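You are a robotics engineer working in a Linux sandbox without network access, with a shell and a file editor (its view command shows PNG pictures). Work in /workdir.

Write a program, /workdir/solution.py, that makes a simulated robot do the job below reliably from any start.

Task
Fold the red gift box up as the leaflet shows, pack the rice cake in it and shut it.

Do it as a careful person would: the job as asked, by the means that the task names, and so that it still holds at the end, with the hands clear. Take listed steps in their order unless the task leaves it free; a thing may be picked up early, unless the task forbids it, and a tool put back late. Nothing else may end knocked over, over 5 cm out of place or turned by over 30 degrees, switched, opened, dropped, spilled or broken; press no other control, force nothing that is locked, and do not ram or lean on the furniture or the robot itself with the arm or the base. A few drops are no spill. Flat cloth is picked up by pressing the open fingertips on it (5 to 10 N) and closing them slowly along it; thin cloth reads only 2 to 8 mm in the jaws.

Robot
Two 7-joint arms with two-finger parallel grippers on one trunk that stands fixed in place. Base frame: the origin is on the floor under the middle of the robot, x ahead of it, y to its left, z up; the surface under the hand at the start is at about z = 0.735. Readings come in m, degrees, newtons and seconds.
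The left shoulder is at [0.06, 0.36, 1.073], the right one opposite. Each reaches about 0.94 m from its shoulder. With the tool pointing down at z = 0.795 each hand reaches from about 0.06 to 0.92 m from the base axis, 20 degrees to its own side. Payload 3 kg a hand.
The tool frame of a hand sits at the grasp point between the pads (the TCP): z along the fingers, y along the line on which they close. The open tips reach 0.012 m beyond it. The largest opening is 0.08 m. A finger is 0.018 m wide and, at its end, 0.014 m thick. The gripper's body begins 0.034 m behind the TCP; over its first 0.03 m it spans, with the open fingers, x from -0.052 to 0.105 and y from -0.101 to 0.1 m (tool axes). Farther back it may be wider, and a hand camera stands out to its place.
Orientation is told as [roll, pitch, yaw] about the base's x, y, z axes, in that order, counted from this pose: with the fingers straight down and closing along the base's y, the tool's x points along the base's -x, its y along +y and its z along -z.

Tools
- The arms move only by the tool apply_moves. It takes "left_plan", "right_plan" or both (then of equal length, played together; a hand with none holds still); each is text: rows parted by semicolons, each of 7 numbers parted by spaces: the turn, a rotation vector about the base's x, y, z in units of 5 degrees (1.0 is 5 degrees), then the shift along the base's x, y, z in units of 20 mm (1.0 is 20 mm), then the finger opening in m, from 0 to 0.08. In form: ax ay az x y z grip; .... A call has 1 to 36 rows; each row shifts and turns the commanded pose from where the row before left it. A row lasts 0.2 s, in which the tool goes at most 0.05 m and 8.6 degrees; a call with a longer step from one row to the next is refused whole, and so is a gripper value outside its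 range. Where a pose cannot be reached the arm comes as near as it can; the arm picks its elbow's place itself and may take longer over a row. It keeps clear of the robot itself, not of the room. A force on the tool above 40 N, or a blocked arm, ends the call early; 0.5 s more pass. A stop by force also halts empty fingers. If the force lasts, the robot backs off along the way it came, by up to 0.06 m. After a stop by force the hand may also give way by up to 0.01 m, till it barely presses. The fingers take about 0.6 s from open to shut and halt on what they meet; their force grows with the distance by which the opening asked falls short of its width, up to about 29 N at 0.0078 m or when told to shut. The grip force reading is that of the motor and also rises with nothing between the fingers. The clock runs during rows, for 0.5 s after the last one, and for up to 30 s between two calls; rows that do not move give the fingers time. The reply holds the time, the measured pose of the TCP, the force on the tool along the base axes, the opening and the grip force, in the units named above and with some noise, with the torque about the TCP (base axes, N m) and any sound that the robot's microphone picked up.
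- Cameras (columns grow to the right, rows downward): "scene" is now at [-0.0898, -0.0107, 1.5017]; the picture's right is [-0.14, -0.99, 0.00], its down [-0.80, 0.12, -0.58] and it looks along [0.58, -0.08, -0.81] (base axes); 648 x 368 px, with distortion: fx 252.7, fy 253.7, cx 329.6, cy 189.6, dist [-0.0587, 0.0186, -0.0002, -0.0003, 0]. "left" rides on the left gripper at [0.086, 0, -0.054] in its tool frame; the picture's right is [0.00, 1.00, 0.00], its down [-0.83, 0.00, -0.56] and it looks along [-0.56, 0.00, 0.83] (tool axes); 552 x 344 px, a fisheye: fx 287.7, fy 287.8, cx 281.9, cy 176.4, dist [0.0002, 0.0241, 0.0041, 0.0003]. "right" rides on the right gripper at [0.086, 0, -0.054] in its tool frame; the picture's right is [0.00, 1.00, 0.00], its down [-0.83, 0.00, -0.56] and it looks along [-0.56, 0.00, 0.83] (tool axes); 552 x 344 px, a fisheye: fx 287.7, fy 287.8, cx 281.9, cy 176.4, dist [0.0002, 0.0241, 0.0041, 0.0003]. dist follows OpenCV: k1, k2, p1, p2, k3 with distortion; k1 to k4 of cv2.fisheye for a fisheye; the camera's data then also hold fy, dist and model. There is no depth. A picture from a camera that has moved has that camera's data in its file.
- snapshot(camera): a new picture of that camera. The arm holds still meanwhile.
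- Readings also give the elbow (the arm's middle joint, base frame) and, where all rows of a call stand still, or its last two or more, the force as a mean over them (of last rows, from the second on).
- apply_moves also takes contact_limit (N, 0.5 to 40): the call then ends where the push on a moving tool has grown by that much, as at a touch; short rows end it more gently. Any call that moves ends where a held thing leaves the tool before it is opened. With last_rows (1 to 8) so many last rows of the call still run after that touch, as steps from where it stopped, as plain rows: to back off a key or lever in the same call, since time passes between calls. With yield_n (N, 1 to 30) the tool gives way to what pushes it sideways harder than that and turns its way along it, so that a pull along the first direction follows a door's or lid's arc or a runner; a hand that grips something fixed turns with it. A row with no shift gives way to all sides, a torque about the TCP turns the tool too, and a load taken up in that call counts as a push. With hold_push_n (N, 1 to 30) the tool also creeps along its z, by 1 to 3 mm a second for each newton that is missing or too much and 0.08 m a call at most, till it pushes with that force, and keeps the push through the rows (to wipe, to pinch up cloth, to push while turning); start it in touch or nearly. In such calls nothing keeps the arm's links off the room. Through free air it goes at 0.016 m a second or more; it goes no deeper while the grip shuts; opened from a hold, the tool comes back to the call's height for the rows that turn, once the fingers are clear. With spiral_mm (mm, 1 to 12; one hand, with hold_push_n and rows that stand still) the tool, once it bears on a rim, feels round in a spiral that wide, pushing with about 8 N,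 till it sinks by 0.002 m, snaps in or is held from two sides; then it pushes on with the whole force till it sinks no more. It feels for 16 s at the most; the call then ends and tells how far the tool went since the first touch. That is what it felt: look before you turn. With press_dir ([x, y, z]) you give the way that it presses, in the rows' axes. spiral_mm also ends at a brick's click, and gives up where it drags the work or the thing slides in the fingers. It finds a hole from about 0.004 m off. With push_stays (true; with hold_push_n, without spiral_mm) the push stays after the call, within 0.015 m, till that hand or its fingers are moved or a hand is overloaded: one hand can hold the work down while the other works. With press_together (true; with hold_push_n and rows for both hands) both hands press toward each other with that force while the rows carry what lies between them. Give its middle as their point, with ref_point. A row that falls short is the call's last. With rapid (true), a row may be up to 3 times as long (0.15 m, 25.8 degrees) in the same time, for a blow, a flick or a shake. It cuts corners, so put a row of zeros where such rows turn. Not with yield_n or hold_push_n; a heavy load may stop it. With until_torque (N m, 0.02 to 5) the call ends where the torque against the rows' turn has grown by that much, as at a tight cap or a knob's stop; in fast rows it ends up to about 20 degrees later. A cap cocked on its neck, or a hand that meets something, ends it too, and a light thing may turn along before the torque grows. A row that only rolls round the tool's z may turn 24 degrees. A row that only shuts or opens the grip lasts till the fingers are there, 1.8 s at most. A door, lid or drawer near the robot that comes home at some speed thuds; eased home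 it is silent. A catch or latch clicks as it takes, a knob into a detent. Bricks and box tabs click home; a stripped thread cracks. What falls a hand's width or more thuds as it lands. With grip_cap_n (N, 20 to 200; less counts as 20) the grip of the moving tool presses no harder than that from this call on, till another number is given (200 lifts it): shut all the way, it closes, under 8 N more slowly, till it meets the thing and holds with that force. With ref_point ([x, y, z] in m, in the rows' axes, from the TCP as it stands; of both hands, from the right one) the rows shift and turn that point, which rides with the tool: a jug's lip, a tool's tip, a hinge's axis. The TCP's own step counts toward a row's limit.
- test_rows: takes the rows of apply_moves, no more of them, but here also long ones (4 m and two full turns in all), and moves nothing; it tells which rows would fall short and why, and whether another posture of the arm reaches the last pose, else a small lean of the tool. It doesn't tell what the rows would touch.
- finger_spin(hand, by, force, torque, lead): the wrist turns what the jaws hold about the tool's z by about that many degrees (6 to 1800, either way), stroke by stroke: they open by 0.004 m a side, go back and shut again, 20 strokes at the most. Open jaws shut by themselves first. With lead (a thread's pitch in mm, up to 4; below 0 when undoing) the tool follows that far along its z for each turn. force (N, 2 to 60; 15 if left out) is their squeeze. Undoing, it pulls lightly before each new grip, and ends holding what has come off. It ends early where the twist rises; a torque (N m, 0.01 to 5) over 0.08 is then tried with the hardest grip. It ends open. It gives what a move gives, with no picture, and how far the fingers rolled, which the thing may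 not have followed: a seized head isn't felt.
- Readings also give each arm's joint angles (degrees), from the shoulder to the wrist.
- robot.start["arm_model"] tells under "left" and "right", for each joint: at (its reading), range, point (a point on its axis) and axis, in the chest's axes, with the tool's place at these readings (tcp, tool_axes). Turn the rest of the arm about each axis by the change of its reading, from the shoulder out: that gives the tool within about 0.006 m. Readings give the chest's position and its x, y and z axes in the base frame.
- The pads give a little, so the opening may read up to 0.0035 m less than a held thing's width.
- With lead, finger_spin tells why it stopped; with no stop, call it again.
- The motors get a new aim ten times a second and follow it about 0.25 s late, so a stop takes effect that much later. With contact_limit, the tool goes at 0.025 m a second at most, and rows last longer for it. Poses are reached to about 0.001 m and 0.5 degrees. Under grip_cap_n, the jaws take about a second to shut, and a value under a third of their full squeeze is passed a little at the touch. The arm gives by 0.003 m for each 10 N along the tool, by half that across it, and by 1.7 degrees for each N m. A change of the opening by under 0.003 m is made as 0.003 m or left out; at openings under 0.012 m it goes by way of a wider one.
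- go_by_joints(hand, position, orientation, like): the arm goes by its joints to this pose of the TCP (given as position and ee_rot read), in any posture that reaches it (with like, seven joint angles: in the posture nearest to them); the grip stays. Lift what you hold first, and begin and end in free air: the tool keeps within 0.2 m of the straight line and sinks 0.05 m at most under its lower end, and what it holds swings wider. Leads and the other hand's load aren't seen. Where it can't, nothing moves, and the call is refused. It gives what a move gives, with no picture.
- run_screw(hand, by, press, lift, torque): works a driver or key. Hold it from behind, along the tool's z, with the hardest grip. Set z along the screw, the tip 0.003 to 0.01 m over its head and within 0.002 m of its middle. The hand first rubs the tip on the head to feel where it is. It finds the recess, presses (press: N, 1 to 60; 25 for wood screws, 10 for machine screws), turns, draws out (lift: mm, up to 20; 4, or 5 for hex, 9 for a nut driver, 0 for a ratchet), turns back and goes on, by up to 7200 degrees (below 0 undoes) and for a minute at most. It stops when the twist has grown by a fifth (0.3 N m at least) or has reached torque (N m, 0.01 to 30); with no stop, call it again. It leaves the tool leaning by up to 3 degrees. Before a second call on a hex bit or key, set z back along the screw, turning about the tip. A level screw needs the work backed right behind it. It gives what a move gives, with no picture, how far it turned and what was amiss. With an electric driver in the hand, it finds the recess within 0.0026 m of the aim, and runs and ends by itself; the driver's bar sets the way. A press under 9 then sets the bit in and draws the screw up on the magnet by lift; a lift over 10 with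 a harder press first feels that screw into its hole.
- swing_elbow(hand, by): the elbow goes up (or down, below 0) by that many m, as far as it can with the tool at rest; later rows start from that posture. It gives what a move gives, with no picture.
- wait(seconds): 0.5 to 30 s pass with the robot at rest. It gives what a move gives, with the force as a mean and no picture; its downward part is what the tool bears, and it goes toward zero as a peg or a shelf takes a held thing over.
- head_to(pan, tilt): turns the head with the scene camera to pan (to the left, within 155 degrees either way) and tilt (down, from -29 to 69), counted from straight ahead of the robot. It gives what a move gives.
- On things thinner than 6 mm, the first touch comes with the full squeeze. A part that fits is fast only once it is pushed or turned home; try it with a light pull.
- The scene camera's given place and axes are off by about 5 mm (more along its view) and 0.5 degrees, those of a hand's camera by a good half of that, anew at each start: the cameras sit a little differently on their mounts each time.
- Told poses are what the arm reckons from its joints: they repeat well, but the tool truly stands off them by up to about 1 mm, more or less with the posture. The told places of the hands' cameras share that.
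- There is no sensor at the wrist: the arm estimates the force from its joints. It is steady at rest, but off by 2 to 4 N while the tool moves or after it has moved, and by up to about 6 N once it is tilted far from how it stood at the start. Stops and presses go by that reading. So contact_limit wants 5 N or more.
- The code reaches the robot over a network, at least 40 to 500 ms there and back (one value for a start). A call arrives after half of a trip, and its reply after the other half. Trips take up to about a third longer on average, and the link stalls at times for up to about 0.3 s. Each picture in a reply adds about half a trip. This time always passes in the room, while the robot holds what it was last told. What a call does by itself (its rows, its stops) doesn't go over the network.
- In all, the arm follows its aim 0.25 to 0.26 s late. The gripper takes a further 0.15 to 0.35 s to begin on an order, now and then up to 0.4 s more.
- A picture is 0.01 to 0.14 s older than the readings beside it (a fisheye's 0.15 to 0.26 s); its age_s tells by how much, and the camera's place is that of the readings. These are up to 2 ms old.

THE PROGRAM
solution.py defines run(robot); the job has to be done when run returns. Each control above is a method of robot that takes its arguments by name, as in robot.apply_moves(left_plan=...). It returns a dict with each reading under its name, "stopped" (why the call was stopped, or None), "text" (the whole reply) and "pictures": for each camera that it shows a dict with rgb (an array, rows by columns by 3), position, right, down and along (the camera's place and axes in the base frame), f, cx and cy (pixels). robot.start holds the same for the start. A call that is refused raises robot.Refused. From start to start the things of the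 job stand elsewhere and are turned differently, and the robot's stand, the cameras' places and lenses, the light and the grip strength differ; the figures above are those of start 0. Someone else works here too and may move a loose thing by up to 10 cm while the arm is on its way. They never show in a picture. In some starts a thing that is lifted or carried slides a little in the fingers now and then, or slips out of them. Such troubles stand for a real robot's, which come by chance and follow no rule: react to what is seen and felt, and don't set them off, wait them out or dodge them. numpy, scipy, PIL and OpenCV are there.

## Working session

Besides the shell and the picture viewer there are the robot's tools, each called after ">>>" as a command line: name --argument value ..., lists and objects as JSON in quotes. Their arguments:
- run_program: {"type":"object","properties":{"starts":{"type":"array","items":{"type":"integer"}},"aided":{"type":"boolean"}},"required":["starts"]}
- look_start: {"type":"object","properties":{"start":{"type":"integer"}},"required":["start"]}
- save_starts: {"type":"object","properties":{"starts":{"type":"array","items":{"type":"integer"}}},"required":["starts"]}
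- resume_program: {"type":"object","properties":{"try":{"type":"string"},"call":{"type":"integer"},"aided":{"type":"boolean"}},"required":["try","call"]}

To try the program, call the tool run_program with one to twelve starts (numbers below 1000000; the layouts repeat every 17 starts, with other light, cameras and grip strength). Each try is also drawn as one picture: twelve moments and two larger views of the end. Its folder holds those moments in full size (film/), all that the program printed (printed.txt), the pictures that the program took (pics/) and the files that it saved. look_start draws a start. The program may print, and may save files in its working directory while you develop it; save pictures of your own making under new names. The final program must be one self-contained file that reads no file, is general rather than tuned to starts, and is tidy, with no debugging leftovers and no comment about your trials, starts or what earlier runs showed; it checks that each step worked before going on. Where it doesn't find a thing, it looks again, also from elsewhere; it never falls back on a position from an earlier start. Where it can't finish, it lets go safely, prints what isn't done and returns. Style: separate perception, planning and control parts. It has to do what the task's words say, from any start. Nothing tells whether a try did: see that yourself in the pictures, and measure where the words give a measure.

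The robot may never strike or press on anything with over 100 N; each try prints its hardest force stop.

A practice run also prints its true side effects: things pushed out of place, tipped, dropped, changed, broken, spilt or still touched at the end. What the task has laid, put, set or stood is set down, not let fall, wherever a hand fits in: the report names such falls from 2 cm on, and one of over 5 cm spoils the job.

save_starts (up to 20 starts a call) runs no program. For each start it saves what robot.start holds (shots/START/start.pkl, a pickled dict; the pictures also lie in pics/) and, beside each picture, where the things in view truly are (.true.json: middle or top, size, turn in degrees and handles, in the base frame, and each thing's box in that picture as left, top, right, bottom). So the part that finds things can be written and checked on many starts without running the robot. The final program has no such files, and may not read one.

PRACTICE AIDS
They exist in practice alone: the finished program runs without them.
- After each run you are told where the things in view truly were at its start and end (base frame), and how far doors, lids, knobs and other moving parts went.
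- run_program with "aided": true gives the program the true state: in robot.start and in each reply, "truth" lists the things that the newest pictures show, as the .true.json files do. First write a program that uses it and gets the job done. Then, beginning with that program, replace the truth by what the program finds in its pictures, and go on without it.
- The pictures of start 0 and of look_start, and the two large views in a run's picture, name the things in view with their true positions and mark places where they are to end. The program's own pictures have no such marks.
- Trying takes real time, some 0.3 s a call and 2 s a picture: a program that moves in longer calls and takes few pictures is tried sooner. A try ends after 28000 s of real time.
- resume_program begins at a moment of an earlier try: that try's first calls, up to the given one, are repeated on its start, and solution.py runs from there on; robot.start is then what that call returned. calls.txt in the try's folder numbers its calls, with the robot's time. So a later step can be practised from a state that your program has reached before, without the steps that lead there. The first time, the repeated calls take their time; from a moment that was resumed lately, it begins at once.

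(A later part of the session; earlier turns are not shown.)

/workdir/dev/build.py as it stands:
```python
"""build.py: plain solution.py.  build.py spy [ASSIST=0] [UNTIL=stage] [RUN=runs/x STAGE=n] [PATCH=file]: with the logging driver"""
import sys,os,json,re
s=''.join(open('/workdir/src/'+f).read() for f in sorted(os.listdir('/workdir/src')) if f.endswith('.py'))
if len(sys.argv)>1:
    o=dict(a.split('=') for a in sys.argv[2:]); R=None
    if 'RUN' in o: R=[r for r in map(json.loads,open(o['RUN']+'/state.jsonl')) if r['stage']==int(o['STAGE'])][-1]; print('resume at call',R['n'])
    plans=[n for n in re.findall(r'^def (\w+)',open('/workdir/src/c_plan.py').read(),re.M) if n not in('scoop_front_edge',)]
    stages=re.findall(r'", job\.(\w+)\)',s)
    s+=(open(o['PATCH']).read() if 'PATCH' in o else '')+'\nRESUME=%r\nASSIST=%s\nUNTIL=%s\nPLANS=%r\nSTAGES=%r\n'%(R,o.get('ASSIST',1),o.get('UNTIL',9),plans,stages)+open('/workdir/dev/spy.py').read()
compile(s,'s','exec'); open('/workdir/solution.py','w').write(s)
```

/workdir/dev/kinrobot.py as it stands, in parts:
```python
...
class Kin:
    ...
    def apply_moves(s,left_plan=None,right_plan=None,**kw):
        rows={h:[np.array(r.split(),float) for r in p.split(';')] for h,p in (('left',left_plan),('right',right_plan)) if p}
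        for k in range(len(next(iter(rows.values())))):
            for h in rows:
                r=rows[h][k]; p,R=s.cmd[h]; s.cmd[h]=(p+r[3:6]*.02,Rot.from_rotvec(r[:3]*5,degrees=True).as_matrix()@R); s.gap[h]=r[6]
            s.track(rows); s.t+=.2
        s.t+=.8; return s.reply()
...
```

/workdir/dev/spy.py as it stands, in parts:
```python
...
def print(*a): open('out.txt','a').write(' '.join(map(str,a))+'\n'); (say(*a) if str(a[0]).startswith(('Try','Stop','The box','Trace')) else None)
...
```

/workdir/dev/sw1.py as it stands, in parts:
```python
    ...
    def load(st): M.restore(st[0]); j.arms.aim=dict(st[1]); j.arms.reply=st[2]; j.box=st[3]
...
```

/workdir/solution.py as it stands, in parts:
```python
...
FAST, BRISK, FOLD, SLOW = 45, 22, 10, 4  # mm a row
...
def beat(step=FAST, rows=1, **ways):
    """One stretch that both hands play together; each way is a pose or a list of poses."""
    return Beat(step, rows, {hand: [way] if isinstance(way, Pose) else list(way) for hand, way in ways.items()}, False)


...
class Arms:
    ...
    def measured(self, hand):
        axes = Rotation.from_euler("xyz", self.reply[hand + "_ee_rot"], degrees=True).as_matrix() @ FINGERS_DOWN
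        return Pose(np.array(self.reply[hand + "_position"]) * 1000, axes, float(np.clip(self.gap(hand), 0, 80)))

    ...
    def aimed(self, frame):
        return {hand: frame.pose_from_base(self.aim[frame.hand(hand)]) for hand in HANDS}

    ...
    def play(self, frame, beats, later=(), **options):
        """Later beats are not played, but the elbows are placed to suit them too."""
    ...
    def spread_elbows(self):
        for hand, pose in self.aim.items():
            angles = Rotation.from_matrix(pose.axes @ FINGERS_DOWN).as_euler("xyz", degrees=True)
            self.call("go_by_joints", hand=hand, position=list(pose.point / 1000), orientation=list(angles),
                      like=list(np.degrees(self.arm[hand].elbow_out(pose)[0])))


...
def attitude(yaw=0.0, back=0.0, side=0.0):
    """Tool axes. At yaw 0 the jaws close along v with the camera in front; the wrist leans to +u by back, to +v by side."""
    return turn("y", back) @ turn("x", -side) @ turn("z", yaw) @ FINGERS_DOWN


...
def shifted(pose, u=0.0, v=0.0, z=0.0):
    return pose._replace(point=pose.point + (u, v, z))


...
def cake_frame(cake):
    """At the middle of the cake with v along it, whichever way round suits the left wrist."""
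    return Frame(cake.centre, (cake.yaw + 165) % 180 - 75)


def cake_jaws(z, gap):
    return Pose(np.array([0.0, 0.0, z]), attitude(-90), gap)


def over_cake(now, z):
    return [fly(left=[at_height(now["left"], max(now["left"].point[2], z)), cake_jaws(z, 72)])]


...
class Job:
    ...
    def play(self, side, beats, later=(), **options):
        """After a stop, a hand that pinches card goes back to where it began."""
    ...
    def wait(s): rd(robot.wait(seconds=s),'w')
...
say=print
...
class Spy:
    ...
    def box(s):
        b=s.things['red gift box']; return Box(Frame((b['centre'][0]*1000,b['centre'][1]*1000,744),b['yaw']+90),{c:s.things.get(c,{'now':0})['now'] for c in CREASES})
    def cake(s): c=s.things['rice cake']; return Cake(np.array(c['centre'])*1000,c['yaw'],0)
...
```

```bash
cd /workdir; python3 - <<'E'
import json
for r in map(json.loads,open('/workdir/runs/036_start14/log.jsonl')):
    if r['n'] in (139,143,144,159,175):
        c=[t for t in r.get('truth',[]) if 'rice' in t['name']]
        print(r['n'],r['call'],r.get('args',{}).get('left_plan','')[:400]); print(r['text'][:900].replace('\n',' | ')); print(c[:1]); print()
E
ls runs/037_start14 runs/037_start14/film; cat runs/037_start14/calls.txt | head -30; grep -n "broken" -r runs/03[67]*/ --include=*.txt | head
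```

```text
139 snapshot 
taken
[{'name': 'rice cake', 'centre': [0.549, 0.181, 0.765], 'size': [0.142, 0.046, 0.041], 'yaw': -161.0, 'tilt': 0, 'foot_top_z': [0.744, 0.785]}]

143 apply_moves 0.00629 0.00220 -0.01080 -0.00350 0.00294 -0.00333 0.03420;0.00629 0.00221 -0.01080 -0.00350 0.00294 -0.00333 0.03420;0.00629 0.00221 -0.01080 -0.00350 0.00294 -0.00333 0.03420;0.00000 0.00000 0.00000 0.00000 0.00000 0.00000 0.03420;0.00000 0.00000 0.00000 0.00000 0.00000 0.50000 0.03420;0.00000 0.00000 0.00000 0.00000 0.00000 0.50000 0.03420
time_s: 280.3 | left_position: [0.5481, 0.1805, 0.7896] | left_ee_rot: [0.1, 0.0, -160.6] | left_force: [-0.5, -0.2, -0.9] | left_ft_torque: [-0.01, -0.01, 0.07] | left_finger_gap: 0.0342 | left_grip_force: 0.1 | left_joint angles: [-52.0, 68.5, 70.8, 125.4, -82.1, 62.4, -92.7] | left_elbow: [0.308, 0.5519, 1.1639] | right_position: [0.4544, -0.4746, 0.9316] | right_ee_rot: [9.0, -23.5, 66.9] | right_force: [-0.8, 0.0, 0.8] | right_ft_torque: [-0.01, -0.24, -0.09] | right_finger_gap: 0.0405 | right_grip_force: 0.1 | right_joint angles: [-119.4, 63.0, 92.4, 144.3, -45.5, 61.7, -57.6] | right_elbow: [-0.0061, -0.6439, 1.2189] | left joints allow a turn about the tool's z of: [110.0, -300.0] | right joints allow a turn about the tool's z of: [220.0, -160.0] | chest position: [0.0001, 0.0, 1.0729] | chest axes: [[1.0, 0.0, -0.0001], [0.0, 1.0, -0.0001], [0.0001, 0.0001, 1.0]] | head pan, tilt: [5.6, 53.0]
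[{'name': 'rice cake', 'centre': [0.552, 0.179, 0.765], 'size': [0.142, 0.046, 0.041], 'yaw': -163.0, 'tilt': 4, 'foot_top_z': [0.743, 0.787]}]

144 apply_moves 0.00000 0.00000 0.00000 0.00000 0.00000 1.33575 0.03420;0.00000 0.00000 0.46646 -0.00150 0.01292 0.91425 0.03420;0.00000 0.00000 0.00000 0.00000 0.00000 -0.44286 0.03420;0.00000 0.00000 0.00000 0.00000 0.00000 -0.44286 0.03420;0.00000 0.00000 0.00000 0.00000 0.00000 -0.44286 0.03420;0.00000 0.00000 0.00000 0.00000 0.00000 -0.44286 0.03420;0.00000 0.00000 0.00000 0.00000 0.00000 -0.44286 0.03420;0.
time_s: 284.5 | left_position: [0.5482, 0.1807, 0.8744] | left_ee_rot: [-0.1, 0.3, -158.4] | left_force: [-0.8, 0.2, -1.4] | left_ft_torque: [0.16, -0.07, -0.09] | left_finger_gap: 0.0597 | left_grip_force: 0.1 | left_joint angles: [-57.2, 63.8, 81.7, 127.5, -73.3, 68.2, -93.2] | left_elbow: [0.285, 0.5582, 1.2019] | right_position: [0.4545, -0.4747, 0.9316] | right_ee_rot: [9.0, -23.6, 66.9] | right_force: [-0.3, 1.1, 0.6] | right_ft_torque: [-0.01, -0.27, -0.07] | right_finger_gap: 0.0405 | right_grip_force: 0.1 | right_joint angles: [-119.5, 63.0, 92.4, 144.3, -45.5, 61.7, -57.6] | right_elbow: [-0.0061, -0.6439, 1.2189] | left joints allow a turn about the tool's z of: [110.0, -240.0] | chest position: [0.0001, 0.0, 1.0729] | chest axes: [[1.0, 0.0, -0.0001], [0.0, 1.0, -0.0001], [0.0001, 0.0001, 1.0]] | head pan, tilt: [5.6, 53.0]
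[{'name': 'rice cake', 'centre': [0.552, 0.181, 0.765], 'size': [0.142, 0.046, 0.041], 'yaw': -158.0, 'tilt': 0, 'foot_top_z': [0.744, 0.785]}]

159 apply_moves 0.00706 0.01748 0.00815 0.00144 0.00933 -0.00167 0.03420;0.00708 0.01748 0.00815 0.00144 0.00933 -0.00167 0.03420;0.00709 0.01747 0.00815 0.00144 0.00933 -0.00167 0.03420;0.00000 0.00000 0.00000 0.00000 0.00000 0.00000 0.03420;0.00000 0.00000 0.00000 0.00000 0.00000 0.00000 0.03420;0.00000 0.00000 0.00000 0.00000 0.00000 0.50000 0.03420;0.00000 0.00000 0.00000 0.00000 0.00000 0.50000 0.03420
time_s: 297.7 | left_position: [0.5498, 0.1826, 0.7875] | left_ee_rot: [0.2, 0.2, -157.1] | left_force: [0.1, -0.3, -2.7] | left_ft_torque: [0.13, 0.18, -0.08] | left_finger_gap: 0.0344 | left_grip_force: 1.9 | left_joint angles: [-51.8, 67.7, 70.1, 125.4, -81.9, 61.3, -89.5] | left_elbow: [0.3079, 0.5501, 1.1669] | right_position: [0.4545, -0.4746, 0.9315] | right_ee_rot: [9.0, -23.5, 66.9] | right_force: [0.8, -0.2, -0.5] | right_ft_torque: [0.15, -0.17, -0.02] | right_finger_gap: 0.0405 | right_grip_force: 0.0 | right_joint angles: [-119.4, 63.0, 92.4, 144.3, -45.5, 61.7, -57.6] | right_elbow: [-0.006, -0.644, 1.22] | left joints allow a turn about the tool's z of: [120.0, -210.0] | right joints allow a turn about the tool's z of: [220.0, -160.0] | chest position: [0.0001, 0.0, 1.0729] | chest axes: [[1.0, 0.0, -0.0001], [0.0, 1.0, -0.0001], [0.0001, 0.0001, 1.0]] | head pan, tilt: [5.6, 53.0]
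[{'name': 'rice cake', 'centre': [0.552, 0.183, 0.777], 'size': [0.142, 0.046, 0.041], 'yaw': -157.0, 'tilt': 13, 'foot_top_z': [0.74, 0.814]}]

175 apply_moves 0.00604 0.00282 0.00441 -0.00034 -0.00876 -0.00500 0.03420;0.00604 0.00282 0.00441 -0.00034 -0.00876 -0.00500 0.03420;0.00604 0.00282 0.00441 -0.00034 -0.00876 -0.00500 0.03420;0.00000 0.00000 0.00000 0.00000 0.00000 0.00000 0.03420;0.00000 0.00000 0.00000 0.00000 0.00000 0.50000 0.03420;0.00000 0.00000 0.00000 0.00000 0.00000 0.50000 0.03420
time_s: 314.9 | left_position: [0.5562, 0.1864, 0.7879] | left_ee_rot: [0.1, 0.0, -155.0] | left_force: [-0.9, 0.8, -4.1] | left_ft_torque: [0.06, -0.13, -0.1] | left_finger_gap: 0.0338 | left_grip_force: 1.4 | left_joint angles: [-51.5, 67.2, 69.6, 124.4, -80.8, 60.9, -88.7] | left_elbow: [0.3091, 0.5478, 1.169] | right_position: [0.4545, -0.4746, 0.9316] | right_ee_rot: [9.0, -23.5, 66.9] | right_force: [0.8, 0.6, -1.3] | right_ft_torque: [0.15, -0.19, -0.08] | right_finger_gap: 0.0405 | right_grip_force: 0.1 | right_joint angles: [-119.4, 63.0, 92.4, 144.3, -45.4, 61.7, -57.6] | right_elbow: [-0.0059, -0.6442, 1.2199] | left joints allow a turn about the tool's z of: [120.0, -210.0] | right joints allow a turn about the tool's z of: [220.0, -160.0] | chest position: [0.0001, 0.0, 1.0729] | chest axes: [[1.0, 0.0, -0.0001], [0.0, 1.0, -0.0001], [0.0001, 0.0001, 1.0]] | head pan, tilt: [5.6, 53.0]
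[{'name': 'rice cake', 'centre': [0.557, 0.186, 0.778], 'size': [0.142, 0.046, 0.041], 'yaw': -155.0, 'tilt': 13, 'foot_top_z': [0.74, 0.815]}]

runs/037_start14:
calls.txt
film
film.png
log.jsonl
out.txt
pics
printed.txt
solution.py

runs/037_start14/film:
00_0s.png
01_8s.png
02_14s.png
03_19s.png
04_26s.png
05_31s.png
06_31s.png
07_36s.png
08_42s.png
09_47s.png
10_55s.png
11_58s.png
1 4.1 s go_by_joints
2 7.7 s go_by_joints
3 12.6 s apply_moves
4 13.9 s apply_moves
5 15.2 s apply_moves
6 17.1 s apply_moves
7 18.3 s wait
8 19.2 s apply_moves
9 20.7 s apply_moves
10 21.6 s apply_moves
11 22.9 s apply_moves
12 24.1 s wait
13 25.8 s wait
14 27.4 s apply_moves
15 28.7 s apply_moves
16 29.6 s apply_moves
17 30.9 s apply_moves
18 32.2 s apply_moves
19 33.4 s wait
20 34.3 s apply_moves
21 35.6 s apply_moves
22 36.5 s apply_moves
23 37.8 s apply_moves
24 39.5 s apply_moves
25 40.6 s wait
26 41.5 s apply_moves
27 42.9 s apply_moves
28 43.8 s apply_moves
29 45.1 s apply_moves
30 46.2 s apply_moves
```

```bash
cd /workdir; python3 - <<'E'
import json,glob
for s in range(17):
    for f in glob.glob('shots/%d/pics/*.true.json'%s)+glob.glob('shots/%d/*.true.json'%s):
        d=json.load(open(f)); d=d if isinstance(d,list) else d.get('things',d)
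        c=[t for t in d if 'rice' in t['name']]
        if c: print(s,{k:v for k,v in c[0].items() if k in('centre','size','yaw','tilt')}); break
E
ls runs/036_start14/pics | sed -n '60,80p' | tr '\n' ' '; grep -n "cake" runs/036_start14/out.txt | head -8;  grep -n "cake" runs/036_start2/out.txt | head -8
```

```text
0 {'centre': [0.488, 0.082, 0.765], 'size': [0.142, 0.046, 0.041], 'yaw': -3.0, 'tilt': 0}
1 {'centre': [0.563, 0.227, 0.761], 'size': [0.142, 0.046, 0.041], 'yaw': 50.0, 'tilt': 6}
2 {'centre': [0.546, 0.253, 0.765], 'size': [0.142, 0.046, 0.041], 'yaw': -139.0, 'tilt': 0}
3 {'centre': [0.55, 0.029, 0.765], 'size': [0.142, 0.046, 0.041], 'yaw': -34.0, 'tilt': 0}
4 {'centre': [0.486, 0.136, 0.765], 'size': [0.142, 0.046, 0.041], 'yaw': -11.0, 'tilt': 0}
5 {'centre': [0.605, 0.141, 0.765], 'size': [0.142, 0.046, 0.041], 'yaw': 11.0, 'tilt': 0}
6 {'centre': [0.545, 0.095, 0.765], 'size': [0.142, 0.046, 0.041], 'yaw': 59.0, 'tilt': 0}
7 {'centre': [0.569, 0.121, 0.765], 'size': [0.142, 0.046, 0.041], 'yaw': 51.0, 'tilt': 0}
8 {'centre': [0.484, 0.213, 0.756], 'size': [0.142, 0.046, 0.041], 'yaw': 18.0, 'tilt': 0}
9 {'centre': [0.556, 0.11, 0.765], 'size': [0.142, 0.046, 0.041], 'yaw': 127.0, 'tilt': 0}
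10 {'centre': [0.511, 0.109, 0.765], 'size': [0.142, 0.046, 0.041], 'yaw': -166.0, 'tilt': 0}
11 {'centre': [0.598, 0.118, 0.765], 'size': [0.142, 0.046, 0.041], 'yaw': 64.0, 'tilt': 0}
12 {'centre': [0.479, 0.181, 0.756], 'size': [0.142, 0.046, 0.041], 'yaw': -2.0, 'tilt': 0}
13 {'centre': [0.524, 0.124, 0.765], 'size': [0.142, 0.046, 0.041], 'yaw': -92.0, 'tilt': 0}
14 {'centre': [0.549, 0.181, 0.765], 'size': [0.142, 0.046, 0.041], 'yaw': -161.0, 'tilt': 0}
15 {'centre': [0.507, 0.112, 0.765], 'size': [0.142, 0.046, 0.041], 'yaw': 130.0, 'tilt': 0}
16 {'centre': [0.621, 0.244, 0.761], 'size': [0.142, 0.046, 0.041], 'yaw': -33.0, 'tilt': 7}
052_right.png 055_scene.json 055_scene.png 056_left.json 056_left.png 057_right.json 057_right.png 060_scene.json 060_scene.png 061_left.json 061_left.png 062_right.json 062_right.png 066_scene.json 066_scene.png 067_left.json 067_left.png 068_right.json 068_right.png 072_scene.json 072_scene.png 4:    cake 13 [549. 181. 765.] t0 err [-2.  0. -2. -0.] 
71:129 over_cake t=269 d[-0.  0.] y-0 t0 |  | l[-1. -0. -0.] g72.0/0 r[-1.  0.  0.] g40.5/0 
72:    cake 132 [549. 181. 765.] t0 err [-0. -0. -1.  0.] 
73:133 over_cake t=271 d[-0.  0.] y-0 t0 |  | l[-1.  0.  1.] g72.0/0 r[-0. -0.  0.] g40.5/0 
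74:    cake 136 [549. 181. 765.] t0 err [-1. -0. -2.  0.] 
75:137 over_cake t=273 d[-0.  0.] y-0 t0 |  | l[-1.  2.  0.] g72.0/0 r[-0. -0.  1.] g40.5/0 
76:138 astride_cake t=276 d[-0.  0.] y-0 t0 |  | l[-2.  1.  0.] g72.0/0 r[-0. -0.  1.] g40.5/0 
77:    cake 141 [549. 181. 765.] t0 err [-1. -0. -0.  3.] 
4:    cake 13 [546. 253. 765.] t0 err [ 1. -1.  0. -1.] 
71:134 over_cake t=299 d[-0.  1.] y0 t0 |  | l[0. 0. 1.] g72.0/0 r[1. 1. 0.] g40.3/0 
72:    cake 137 [546. 253. 765.] t0 err [ 1. -2. -0. -0.] 
73:138 over_cake t=302 d[-0.  1.] y0 t0 |  | l[1. 2. 1.] g72.0/0 r[ 2.  0. -0.] g40.3/0 
74:    cake 141 [546. 253. 765.] t0 err [ 1. -2. -0. -0.] 
75:142 over_cake t=305 d[-0.  1.] y0 t0 |  | l[0. 1. 0.] g72.0/0 r[1. 0. 0.] g40.3/0 
76:143 astride_cake t=307 d[-0.  1.] y0 t0 |  | l[ 1. -1.  2.] g72.0/0 r[1. 0. 0.] g40.3/0 
77:    cake 146 [546. 253. 765.] t0 err [ 1. -1.  0.  2.] 
```

```bash
cd /workdir; cat > dev/pic.py <<'E'
"""map a call number of a spy run to its picture files"""
import json,glob
def pics(run):
    files=sorted(f for f in glob.glob(run+'/pics/*.png') if '/000_' not in f); k=0; out={}
    for r in map(json.loads,open(run+'/log.jsonl')):
        if r['call']=='snapshot' and k<len(files): out[r['n']]=files[k]; k+=1
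    return out
E
python3 - <<'E'
import sys; sys.path.insert(0,'/workdir/dev')
from pic import pics
import cv2,numpy as np
ims=[]
for run,ns in (('runs/036_start14',(135,140,156)),('runs/036_start2',(140,145,150))):
    P=pics('/workdir/'+run); ims.append(np.hstack([cv2.imread(P[n]) for n in ns])); print([P[n] for n in ns])
cv2.imwrite('/workdir/dev/a.png',np.vstack(ims))
E
```

```text
['/workdir/runs/036_start14/pics/157_left.png', '/workdir/runs/036_start14/pics/162_left.png', '/workdir/runs/036_start14/pics/178_left.png']
['/workdir/runs/036_start2/pics/163_left.png', '/workdir/runs/036_start2/pics/168_left.png', '/workdir/runs/036_start2/pics/173_left.png']
```

View /workdir/dev/a.png

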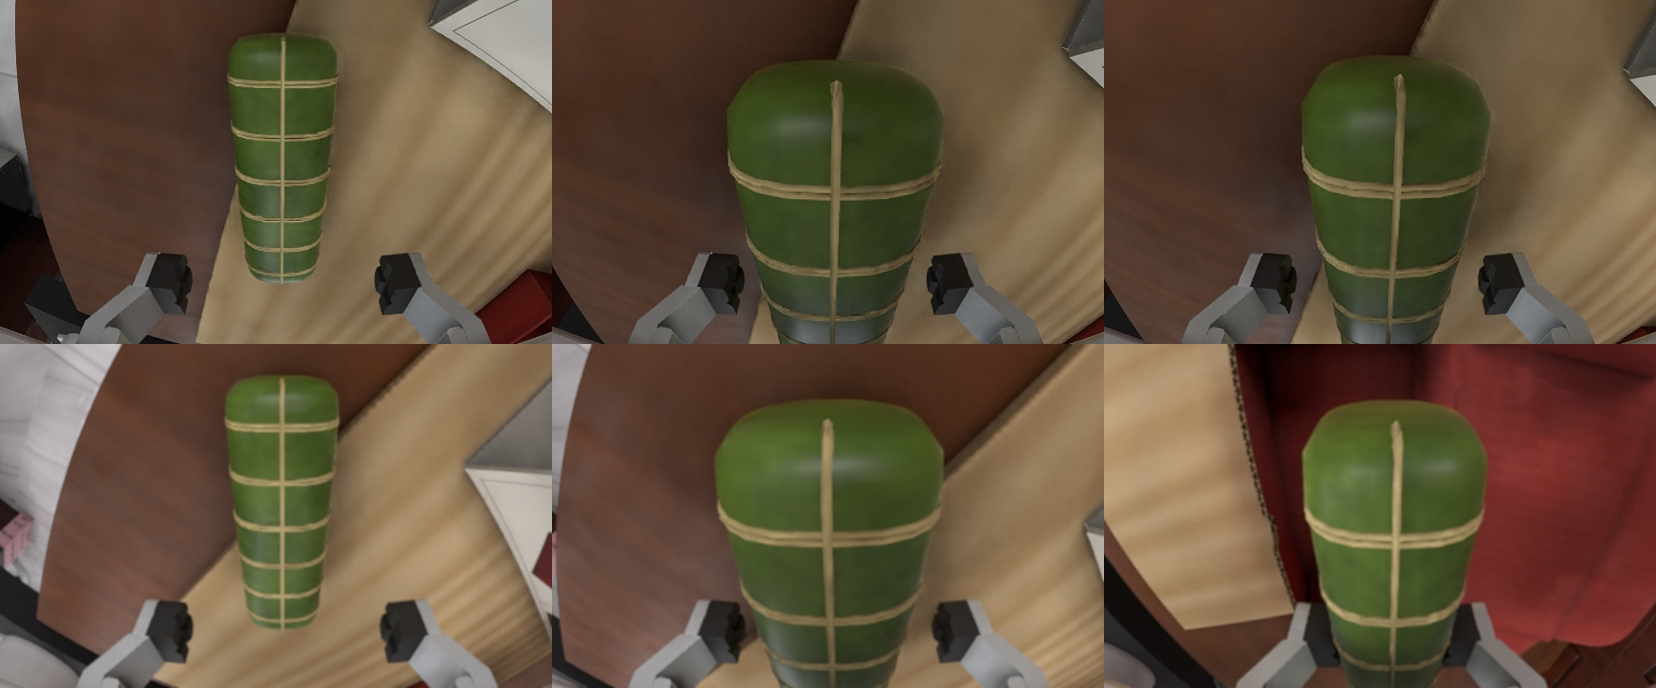

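```bash
cd /workdir; python3 - <<'E'
import json,glob
for d in sorted(glob.glob('runs/036_start*')):
    out=[];prev=None;mx=0;lat=[]
    R=[r for r in map(json.loads,open(d+'/log.jsonl')) if 'time_s' in r]
    for r in R:
        for h in('left','right'):
            mx=max(mx,r[h+'_grip_force'])
            p=r['args'].get(h+'_plan')
            if p:
                a=float(p.split()[-1])*1000
                if 1<a<9.5 and r[h+'_grip_force']>2: out.append('%s%.1f>%.1f/%.0f'%(h[0],a,r[h+'_finger_gap']*1000,r[h+'_grip_force']))
    for a,b in zip(R,R[1:]):
        if b['call']=='apply_moves' and b['n']==a['n']+1 and not b.get('stopped'):
            p=b['args'].get('left_plan') or b['args'].get('right_plan'); lat.append(b['time_s']-a['time_s']-0.2*len(p.split(';'))-0.5)
    lat.sort(); print(d[9:],'max %.0f'%mx,'lat %.2f'%(lat[len(lat)//5]),' '.join(out))
E
```

```text
start0 max 7 lat 0.20 
start10 max 21 lat 0.40 r7.0>9.4/11 r7.0>9.5/12 l7.0>9.4/7 l7.0>9.5/7
start11 max 36 lat 0.40 r7.0>9.2/11 r7.0>9.6/11 l7.0>9.2/10 l7.0>9.6/11
start12 max 40 lat 0.10 r7.0>9.1/11 r7.0>9.5/11 l7.0>9.1/13 l7.0>9.5/13
start13 max 40 lat 0.10 r7.0>9.3/9 r7.0>9.5/10 l7.0>9.3/25 l7.0>9.3/25 l7.0>9.5/11 l7.0>9.5/11
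start14 max 39 lat 0.20 r7.0>9.3/18 r7.0>9.5/19 l7.0>12.7/12 l7.0>9.5/16
start15 max 0 lat 0.10 
start2 max 42 lat 0.40 r7.0>9.1/27 r7.0>9.6/17 l7.0>9.4/15 l7.0>9.6/15
start4 max 44 lat 0.30 r7.0>9.2/28 r7.0>9.5/13 l7.0>9.2/19 l7.0>9.5/21
start6 max 32 lat 0.10 r7.0>9.6/8 r7.0>9.6/9 l7.0>9.4/14 l7.0>9.6/14
start7 max 9 lat -0.00 
start9 max 30 lat 0.20 r7.0>9.2/14 r7.0>9.5/14 l7.0>9.2/18 l7.0>9.5/11
```

```bash
cd /workdir; cat > dev/x2.py <<'E'
def run(robot):
    import os
    job=Job(robot); a=job.arms; a.spread_elbows(); c=SPY.cake(); f0=cake_frame(c); job.box=SPY.box()
    a.play(f0,over_cake(a.aimed(f0),70)); a.play(f0,[beat(BRISK,left=cake_jaws(6,72))]); out=[]
    def rd(r): out.append('%.1f/%.1f%s'%(r['left_finger_gap']*1000,r['left_grip_force'],'!' if r['stopped'] else ''))
    def go(g,**k): r=robot.apply_moves(left_plan='0 0 0 0 0 0 %g'%(g/1000),**k); return r
    V=[(72,34.2,200),(48,34.2,200),(72,32,200),(56,34.2,20),(72,37.5,200),(45,34.2,200)]
    v=V[os.urandom(1)[0]%len(V)]
    for i in range(6):
        go(v[0],grip_cap_n=v[2]); rd(go(v[1])); rd(robot.wait(seconds=0.5)); rd(robot.wait(seconds=0.8)); out.append('|')
    go(72); say('X',v,' '.join(out))
E
python3 dev/build.py spy PATCH=dev/x2.py; sed -i "s/^STAGES=.*/STAGES=[]/" solution.py
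```

```text
(no output)
```

>>> run_program --starts '[14,14,14,14,14,14,14,14,14,14]' --aided true

```text
start 14: the program ran to its end; ended at 48 s after 29 calls; force stops 0; side effects: gift roll broken; picture: runs/038_start14/film.png
truly, at the start (base frame, m): red gift box middle [0.383, -0.075, 0.745], turned -89.0 degrees; rice cake middle [0.549, 0.181, 0.765], turned -161.0 degrees; red gift box inside top [0.387, -0.075, 0.747], turned -89.0 degrees; red gift box right lid wing middle [0.534, -0.181, 0.745], turned to 0.0 degrees (shut 90.0, open 0.0); red gift box right back ear middle [0.458, -0.189, 0.745], turned to 0.0 degrees (shut 90.0, open 0.0); red gift box right inner wall middle [0.385, -0.267, 0.745], turned to -0.0 degrees (shut 90.0, open 0.0); red gift box right wall top middle [0.384, -0.235, 0.745], turned to -0.0 degrees (shut 90.0, open 0.0); red gift box right outer wall middle [0.384, -0.203, 0.745], turned to 0.0 degrees (shut 90.0, open 0.0); gift box leaflet middle [0.746, -0.071, 0.877], turned -89.0 degrees; red gift box lid middle [0.533, -0.073, 0.745], turned to -0.0 degrees (shut 90.0, open 0.0); red gift box tuck flap middle [0.604, -0.072, 0.745], turned to -0.0 degrees (shut 90.0, open 0.0); gift box work board middle [0.568, -0.073, 0.739], turned -89.0 degrees; red gift box left lid wing middle [0.532, 0.035, 0.745], turned to 0.0 degrees (shut 90.0, open 0.0); red gift box left back ear middle [0.456, 0.041, 0.745], turned to 0.0 degrees (shut 90.0, open 0.0); red gift box left inner wall middle [0.381, 0.118, 0.745], turned to -0.0 degrees (shut 90.0, open 0.0); red gift box back wall middle [0.459, -0.074, 0.745], turned to -0.0 degrees (shut 90.0, open 0.0)
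truly, at the end (base frame, m): red gift box middle [0.383, -0.075, 0.745], turned -89.0 degrees; rice cake middle [0.548, 0.183, 0.765], turned -161.0 degrees; red gift box inside top [0.387, -0.075, 0.747], turned -89.0 degrees; red gift box left lid wing middle [0.532, 0.035, 0.745], turned to 0.0 degrees (shut 90.0, open 0.0); red gift box left back ear middle [0.456, 0.041, 0.745], turned to 0.0 degrees (shut 90.0, open 0.0); red gift box left inner wall middle [0.381, 0.118, 0.745], turned to -0.0 degrees (shut 90.0, open 0.0); red gift box left wall top middle [0.381, 0.086, 0.745], turned to -0.0 degrees (shut 90.0, open 0.0); red gift box left outer wall middle [0.381, 0.053, 0.745], turned to 0.0 degrees (shut 90.0, open 0.0); red gift box lid middle [0.533, -0.073, 0.745], turned to -0.0 degrees (shut 90.0, open 0.0); gift box work board middle [0.568, -0.073, 0.739], turned -89.0 degrees; red gift box tuck flap middle [0.604, -0.072, 0.745], turned to -0.0 degrees (shut 90.0, open 0.0); red gift box back wall middle [0.459, -0.074, 0.745], turned to -0.0 degrees (shut 90.0, open 0.0); red gift box left front ear middle [0.307, 0.04, 0.745], turned to -0.0 degrees (shut 90.0, open 0.0); red gift box right lid wing middle [0.534, -0.181, 0.745], turned to 0.0 degrees (shut 90.0, open 0.0); red gift box right back ear middle [0.458, -0.189, 0.745], turned to 0.0 degrees (shut 90.0, open 0.0); red gift box right inner wall middle [0.385, -0.267, 0.745], turned to 0.0 degrees (shut 90.0, open 0.0)
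truly, parts that move: red gift box right lid wing turns from 90 (shut) to 0 (open) degrees: 0 at the start, 0 to 0 on the way, 0 at the end; red gift box right back ear turns from 90 (shut) to 0 (open) degrees: 0 at the start, 0 to 0 on the way, 0 at the end; red gift box right inner wall turns from 90 (shut) to 0 (open) degrees: -0 at the start, -0 to -0 on the way, 0 at the end; red gift box right wall top turns from 90 (shut) to 0 (open) degrees: -0 at the start, -0 to -0 on the way, -0 at the end; red gift box right outer wall turns from 90 (shut) to 0 (open) degrees: 0 at the start, 0 to 0 on the way, 0 at the end; red gift box lid turns from 90 (shut) to 0 (open) degrees: -0 at the start, -0 to -0 on the way, -0 at the end; red gift box tuck flap turns from 90 (shut) to 0 (open) degrees: -0 at the start, -0 to -0 on the way, -0 at the end; red gift box left lid wing turns from 90 (shut) to 0 (open) degrees: 0 at the start, 0 to 0 on the way, 0 at the end
X (72, 34.2, 200) 33.6/9.8! 33.6/9.9 33.6/10.2 | 28.9/16.9! 34.2/2.2 34.2/2.0 | 33.4/2.1! 33.6/2.0 33.6/1.9 | 34.4/0.0! 34.8/1.6 34.8/0.5 | 33.1/2.7! 33.1/2.3 33.1/2.4 | 33.4/2.4! 33.4/2.0 33.3/1.5 |
```

```bash
cd /workdir; cat runs/038_start14/calls.txt | head -8; cat > dev/x3.py <<'E'
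V=VARIANT
def run(robot):
    out=[]
    def rd(r): out.append('%.1f/%.1f%s'%(r['left_finger_gap']*1000,r['left_grip_force'],'!' if r['stopped'] else ''))
    def go(g,**k): return robot.apply_moves(left_plan='0 0 0 0 0 0 %g'%(g/1000),**k)
    for v in V:
        go(v[0],grip_cap_n=v[2]); rd(go(v[1])); rd(robot.wait(seconds=0.5)); rd(robot.wait(seconds=0.8)); out.append('%s|'%(v,))
    go(72); print('X',' '.join(out))
E
sed 's/VARIANT/[(72,32,200)]*3+[(72,33,200)]*2/' dev/x3.py > solution.py
```

```text
1 4.1 s go_by_joints
2 7.8 s go_by_joints
3 12.5 s apply_moves
4 13.8 s apply_moves
5 14.8 s apply_moves
6 16.4 s apply_moves
7 17.6 s wait
8 19.0 s wait
```

>>> resume_program --try "038_start14" --call 4

```text
start 14: the program ran to its end; ended at 43 s after 21 calls; force stops 0; side effects: gift roll broken; picture: runs/039_start14/film.png
truly, at the start (base frame, m): red gift box middle [0.383, -0.075, 0.745], turned -89.0 degrees; rice cake middle [0.549, 0.181, 0.765], turned -161.0 degrees; red gift box inside top [0.387, -0.075, 0.747], turned -89.0 degrees; red gift box right lid wing middle [0.534, -0.181, 0.745], turned to 0.0 degrees (shut 90.0, open 0.0); red gift box right back ear middle [0.458, -0.189, 0.745], turned to 0.0 degrees (shut 90.0, open 0.0); red gift box right inner wall middle [0.385, -0.267, 0.745], turned to -0.0 degrees (shut 90.0, open 0.0); red gift box right wall top middle [0.384, -0.235, 0.745], turned to -0.0 degrees (shut 90.0, open 0.0); red gift box right outer wall middle [0.384, -0.203, 0.745], turned to 0.0 degrees (shut 90.0, open 0.0); gift box leaflet middle [0.746, -0.071, 0.877], turned -89.0 degrees; red gift box lid middle [0.533, -0.073, 0.745], turned to -0.0 degrees (shut 90.0, open 0.0);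 red gift box tuck flap middle [0.604, -0.072, 0.745], turned to -0.0 degrees (shut 90.0, open 0.0); gift box work board middle [0.568, -0.073, 0.739], turned -89.0 degrees; red gift box left lid wing middle [0.532, 0.035, 0.745], turned to 0.0 degrees (shut 90.0, open 0.0); red gift box left back ear middle [0.456, 0.041, 0.745], turned to 0.0 degrees (shut 90.0, open 0.0); red gift box left inner wall middle [0.381, 0.118, 0.745], turned to -0.0 degrees (shut 90.0, open 0.0); red gift box back wall middle [0.459, -0.074, 0.745], turned to -0.0 degrees (shut 90.0, open 0.0)
truly, at the end (base frame, m): red gift box middle [0.383, -0.075, 0.745], turned -89.0 degrees; rice cake middle [0.548, 0.182, 0.765], turned -161.0 degrees; red gift box inside top [0.387, -0.075, 0.747], turned -89.0 degrees; red gift box left lid wing middle [0.532, 0.035, 0.745], turned to 0.0 degrees (shut 90.0, open 0.0); red gift box left back ear middle [0.456, 0.041, 0.745], turned to 0.0 degrees (shut 90.0, open 0.0); red gift box left inner wall middle [0.381, 0.118, 0.745], turned to -0.0 degrees (shut 90.0, open 0.0); red gift box left wall top middle [0.381, 0.086, 0.745], turned to -0.0 degrees (shut 90.0, open 0.0); red gift box left outer wall middle [0.381, 0.053, 0.745], turned to 0.0 degrees (shut 90.0, open 0.0); red gift box lid middle [0.533, -0.073, 0.745], turned to -0.0 degrees (shut 90.0, open 0.0); gift box work board middle [0.568, -0.073, 0.739], turned -89.0 degrees; red gift box tuck flap middle [0.604, -0.072, 0.745], turned to -0.0 degrees (shut 90.0, open 0.0); red gift box back wall middle [0.459, -0.074, 0.745], turned to -0.0 degrees (shut 90.0, open 0.0); red gift box left front ear middle [0.307, 0.04, 0.745], turned to -0.0 degrees (shut 90.0, open 0.0);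 red gift box right lid wing middle [0.534, -0.181, 0.745], turned to 0.0 degrees (shut 90.0, open 0.0); red gift box right back ear middle [0.458, -0.189, 0.745], turned to 0.0 degrees (shut 90.0, open 0.0); red gift box right inner wall middle [0.385, -0.267, 0.745], turned to 0.0 degrees (shut 90.0, open 0.0)
truly, parts that move: red gift box right lid wing turns from 90 (shut) to 0 (open) degrees: 0 at the start, 0 to 0 on the way, 0 at the end; red gift box right back ear turns from 90 (shut) to 0 (open) degrees: 0 at the start, 0 to 0 on the way, 0 at the end; red gift box right inner wall turns from 90 (shut) to 0 (open) degrees: -0 at the start, -0 to -0 on the way, 0 at the end; red gift box right wall top turns from 90 (shut) to 0 (open) degrees: -0 at the start, -0 to -0 on the way, -0 at the end; red gift box right outer wall turns from 90 (shut) to 0 (open) degrees: 0 at the start, 0 to 0 on the way, 0 at the end; red gift box lid turns from 90 (shut) to 0 (open) degrees: -0 at the start, -0 to -0 on the way, -0 at the end; red gift box tuck flap turns from 90 (shut) to 0 (open) degrees: -0 at the start, -0 to -0 on the way, -0 at the end; red gift box left lid wing turns from 90 (shut) to 0 (open) degrees: 0 at the start, 0 to 0 on the way, 0 at the end
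X 31.4/33.2 32.3/9.8 32.1/1.5 (72, 32, 200)| 31.2/2.9! 31.2/3.1 31.2/3.1 (72, 32, 200)| 26.8/18.0! 32.3/2.7 32.3/2.2 (72, 32, 200)| 32.5/2.2! 32.5/1.4 32.5/1.8 (72, 33, 200)| 26.8/14.1! 33.1/1.6 33.1/1.0 (72, 33, 200)|
```

```bash
cd /workdir; sed 's/VARIANT/[(60,34.5,20)]*2/' dev/x3.py > solution.py
```

```text
(no output)
```

>>> resume_program --try "038_start14" --call 4

```text
start 14: the program ran to its end; ended at 29 s after 9 calls; force stops 0; side effects: gift roll broken; picture: runs/040_start14/film.png
truly, at the start (base frame, m): red gift box middle [0.383, -0.075, 0.745], turned -89.0 degrees; rice cake middle [0.549, 0.181, 0.765], turned -161.0 degrees; red gift box inside top [0.387, -0.075, 0.747], turned -89.0 degrees; red gift box right lid wing middle [0.534, -0.181, 0.745], turned to 0.0 degrees (shut 90.0, open 0.0); red gift box right back ear middle [0.458, -0.189, 0.745], turned to 0.0 degrees (shut 90.0, open 0.0); red gift box right inner wall middle [0.385, -0.267, 0.745], turned to -0.0 degrees (shut 90.0, open 0.0); red gift box right wall top middle [0.384, -0.235, 0.745], turned to -0.0 degrees (shut 90.0, open 0.0); red gift box right outer wall middle [0.384, -0.203, 0.745], turned to 0.0 degrees (shut 90.0, open 0.0); gift box leaflet middle [0.746, -0.071, 0.877], turned -89.0 degrees; red gift box lid middle [0.533, -0.073, 0.745], turned to -0.0 degrees (shut 90.0, open 0.0); red gift box tuck flap middle [0.604, -0.072, 0.745], turned to -0.0 degrees (shut 90.0, open 0.0); gift box work board middle [0.568, -0.073, 0.739], turned -89.0 degrees; red gift box left lid wing middle [0.532, 0.035, 0.745], turned to 0.0 degrees (shut 90.0, open 0.0); red gift box left back ear middle [0.456, 0.041, 0.745], turned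 to 0.0 degrees (shut 90.0, open 0.0); red gift box left inner wall middle [0.381, 0.118, 0.745], turned to -0.0 degrees (shut 90.0, open 0.0); red gift box back wall middle [0.459, -0.074, 0.745], turned to -0.0 degrees (shut 90.0, open 0.0)
truly, at the end (base frame, m): red gift box middle [0.383, -0.075, 0.745], turned -89.0 degrees; rice cake middle [0.548, 0.181, 0.765], turned -161.0 degrees; red gift box inside top [0.387, -0.075, 0.747], turned -89.0 degrees; red gift box left lid wing middle [0.532, 0.035, 0.745], turned to 0.0 degrees (shut 90.0, open 0.0); red gift box left back ear middle [0.456, 0.041, 0.745], turned to 0.0 degrees (shut 90.0, open 0.0); red gift box left inner wall middle [0.381, 0.118, 0.745], turned to -0.0 degrees (shut 90.0, open 0.0); red gift box left wall top middle [0.381, 0.086, 0.745], turned to -0.0 degrees (shut 90.0, open 0.0); red gift box left outer wall middle [0.381, 0.053, 0.745], turned to 0.0 degrees (shut 90.0, open 0.0); red gift box lid middle [0.533, -0.073, 0.745], turned to -0.0 degrees (shut 90.0, open 0.0); gift box work board middle [0.568, -0.073, 0.739], turned -89.0 degrees; red gift box tuck flap middle [0.604, -0.072, 0.745], turned to -0.0 degrees (shut 90.0, open 0.0); red gift box back wall middle [0.459, -0.074, 0.745], turned to -0.0 degrees (shut 90.0, open 0.0); red gift box left front ear middle [0.307, 0.04, 0.745], turned to -0.0 degrees (shut 90.0, open 0.0); red gift box right lid wing middle [0.534, -0.181, 0.745], turned to 0.0 degrees (shut 90.0, open 0.0); red gift box right back ear middle [0.458, -0.189, 0.745], turned to 0.0 degrees (shut 90.0, open 0.0); red gift box right inner wall middle [0.385, -0.267, 0.745], turned to -0.0 degrees (shut 90.0, open 0.0)
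truly, parts that move: red gift box right lid wing turns from 90 (shut) to 0 (open) degrees: 0 at the start, 0 to 0 on the way, 0 at the end; red gift box right back ear turns from 90 (shut) to 0 (open) degrees: 0 at the start, 0 to 0 on the way, 0 at the end; red gift box right inner wall turns from 90 (shut) to 0 (open) degrees: -0 at the start, -0 to -0 on the way, -0 at the end; red gift box right wall top turns from 90 (shut) to 0 (open) degrees: -0 at the start, -0 to -0 on the way, -0 at the end; red gift box right outer wall turns from 90 (shut) to 0 (open) degrees: 0 at the start, 0 to 0 on the way, 0 at the end; red gift box lid turns from 90 (shut) to 0 (open) degrees: -0 at the start, -0 to -0 on the way, -0 at the end; red gift box tuck flap turns from 90 (shut) to 0 (open) degrees: -0 at the start, -0 to -0 on the way, -0 at the end; red gift box left lid wing turns from 90 (shut) to 0 (open) degrees: 0 at the start, 0 to 0 on the way, 0 at the end
X 34.8/9.8 35.0/2.4 34.8/1.9 (60, 34.5, 20)| 28.7/15.0! 33.8/0.9 34.4/1.2 (60, 34.5, 20)|
```

```bash
cd /workdir; cat > dev/x4.py <<'E'
def run(robot):
    job=Job(robot); a=job.arms; a.spread_elbows(); job.box=SPY.box(); out=[]
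    def rd():
        r=a.reply; c=SPY.cake(); m=a.measured('left'); d=(c.centre-m.point)@m.axes
        out.append('%.1f/%.1f%s[%.0f,%.0f,t%d]'%(r['left_finger_gap']*1000,r['left_grip_force'],'!' if any('STOP' in n for n in SPY.notes) else '',d[0],d[2],SPY.things['rice cake']['tilt']))
    for g in (38.4,37,34.2):
        f0=cake_frame(SPY.cake()); a.play(f0,over_cake(a.aimed(f0),60)); a.play(f0,[beat(BRISK,left=shifted(cake_jaws(5,72),v=3))]); J=shifted(cake_jaws(5,g),v=3)
        a.play(f0,[beat(left=J),beat(rows=2)]); rd(); a.play(f0,[beat(FOLD,left=shifted(J,z=20))]); rd()
        if g>35:
            K=shifted(J,z=25)._replace(axes=attitude(-90,back=-14))
            a.play(f0,[beat(BRISK,left=[shifted(K,u=40),shifted(K,u=-40),shifted(K,v=40),shifted(J,z=20)]),beat(rows=10)]); rd()
        a.play(f0,[beat(FOLD,left=shifted(J,z=1)),beat(left=shifted(J,z=1)._replace(gap=72))]); out.append('|')
    say('X',' '.join(out))
E
python3 dev/build.py spy PATCH=dev/x4.py; sed -i "s/^STAGES=.*/STAGES=[]/" solution.py
```

```text
(no output)
```

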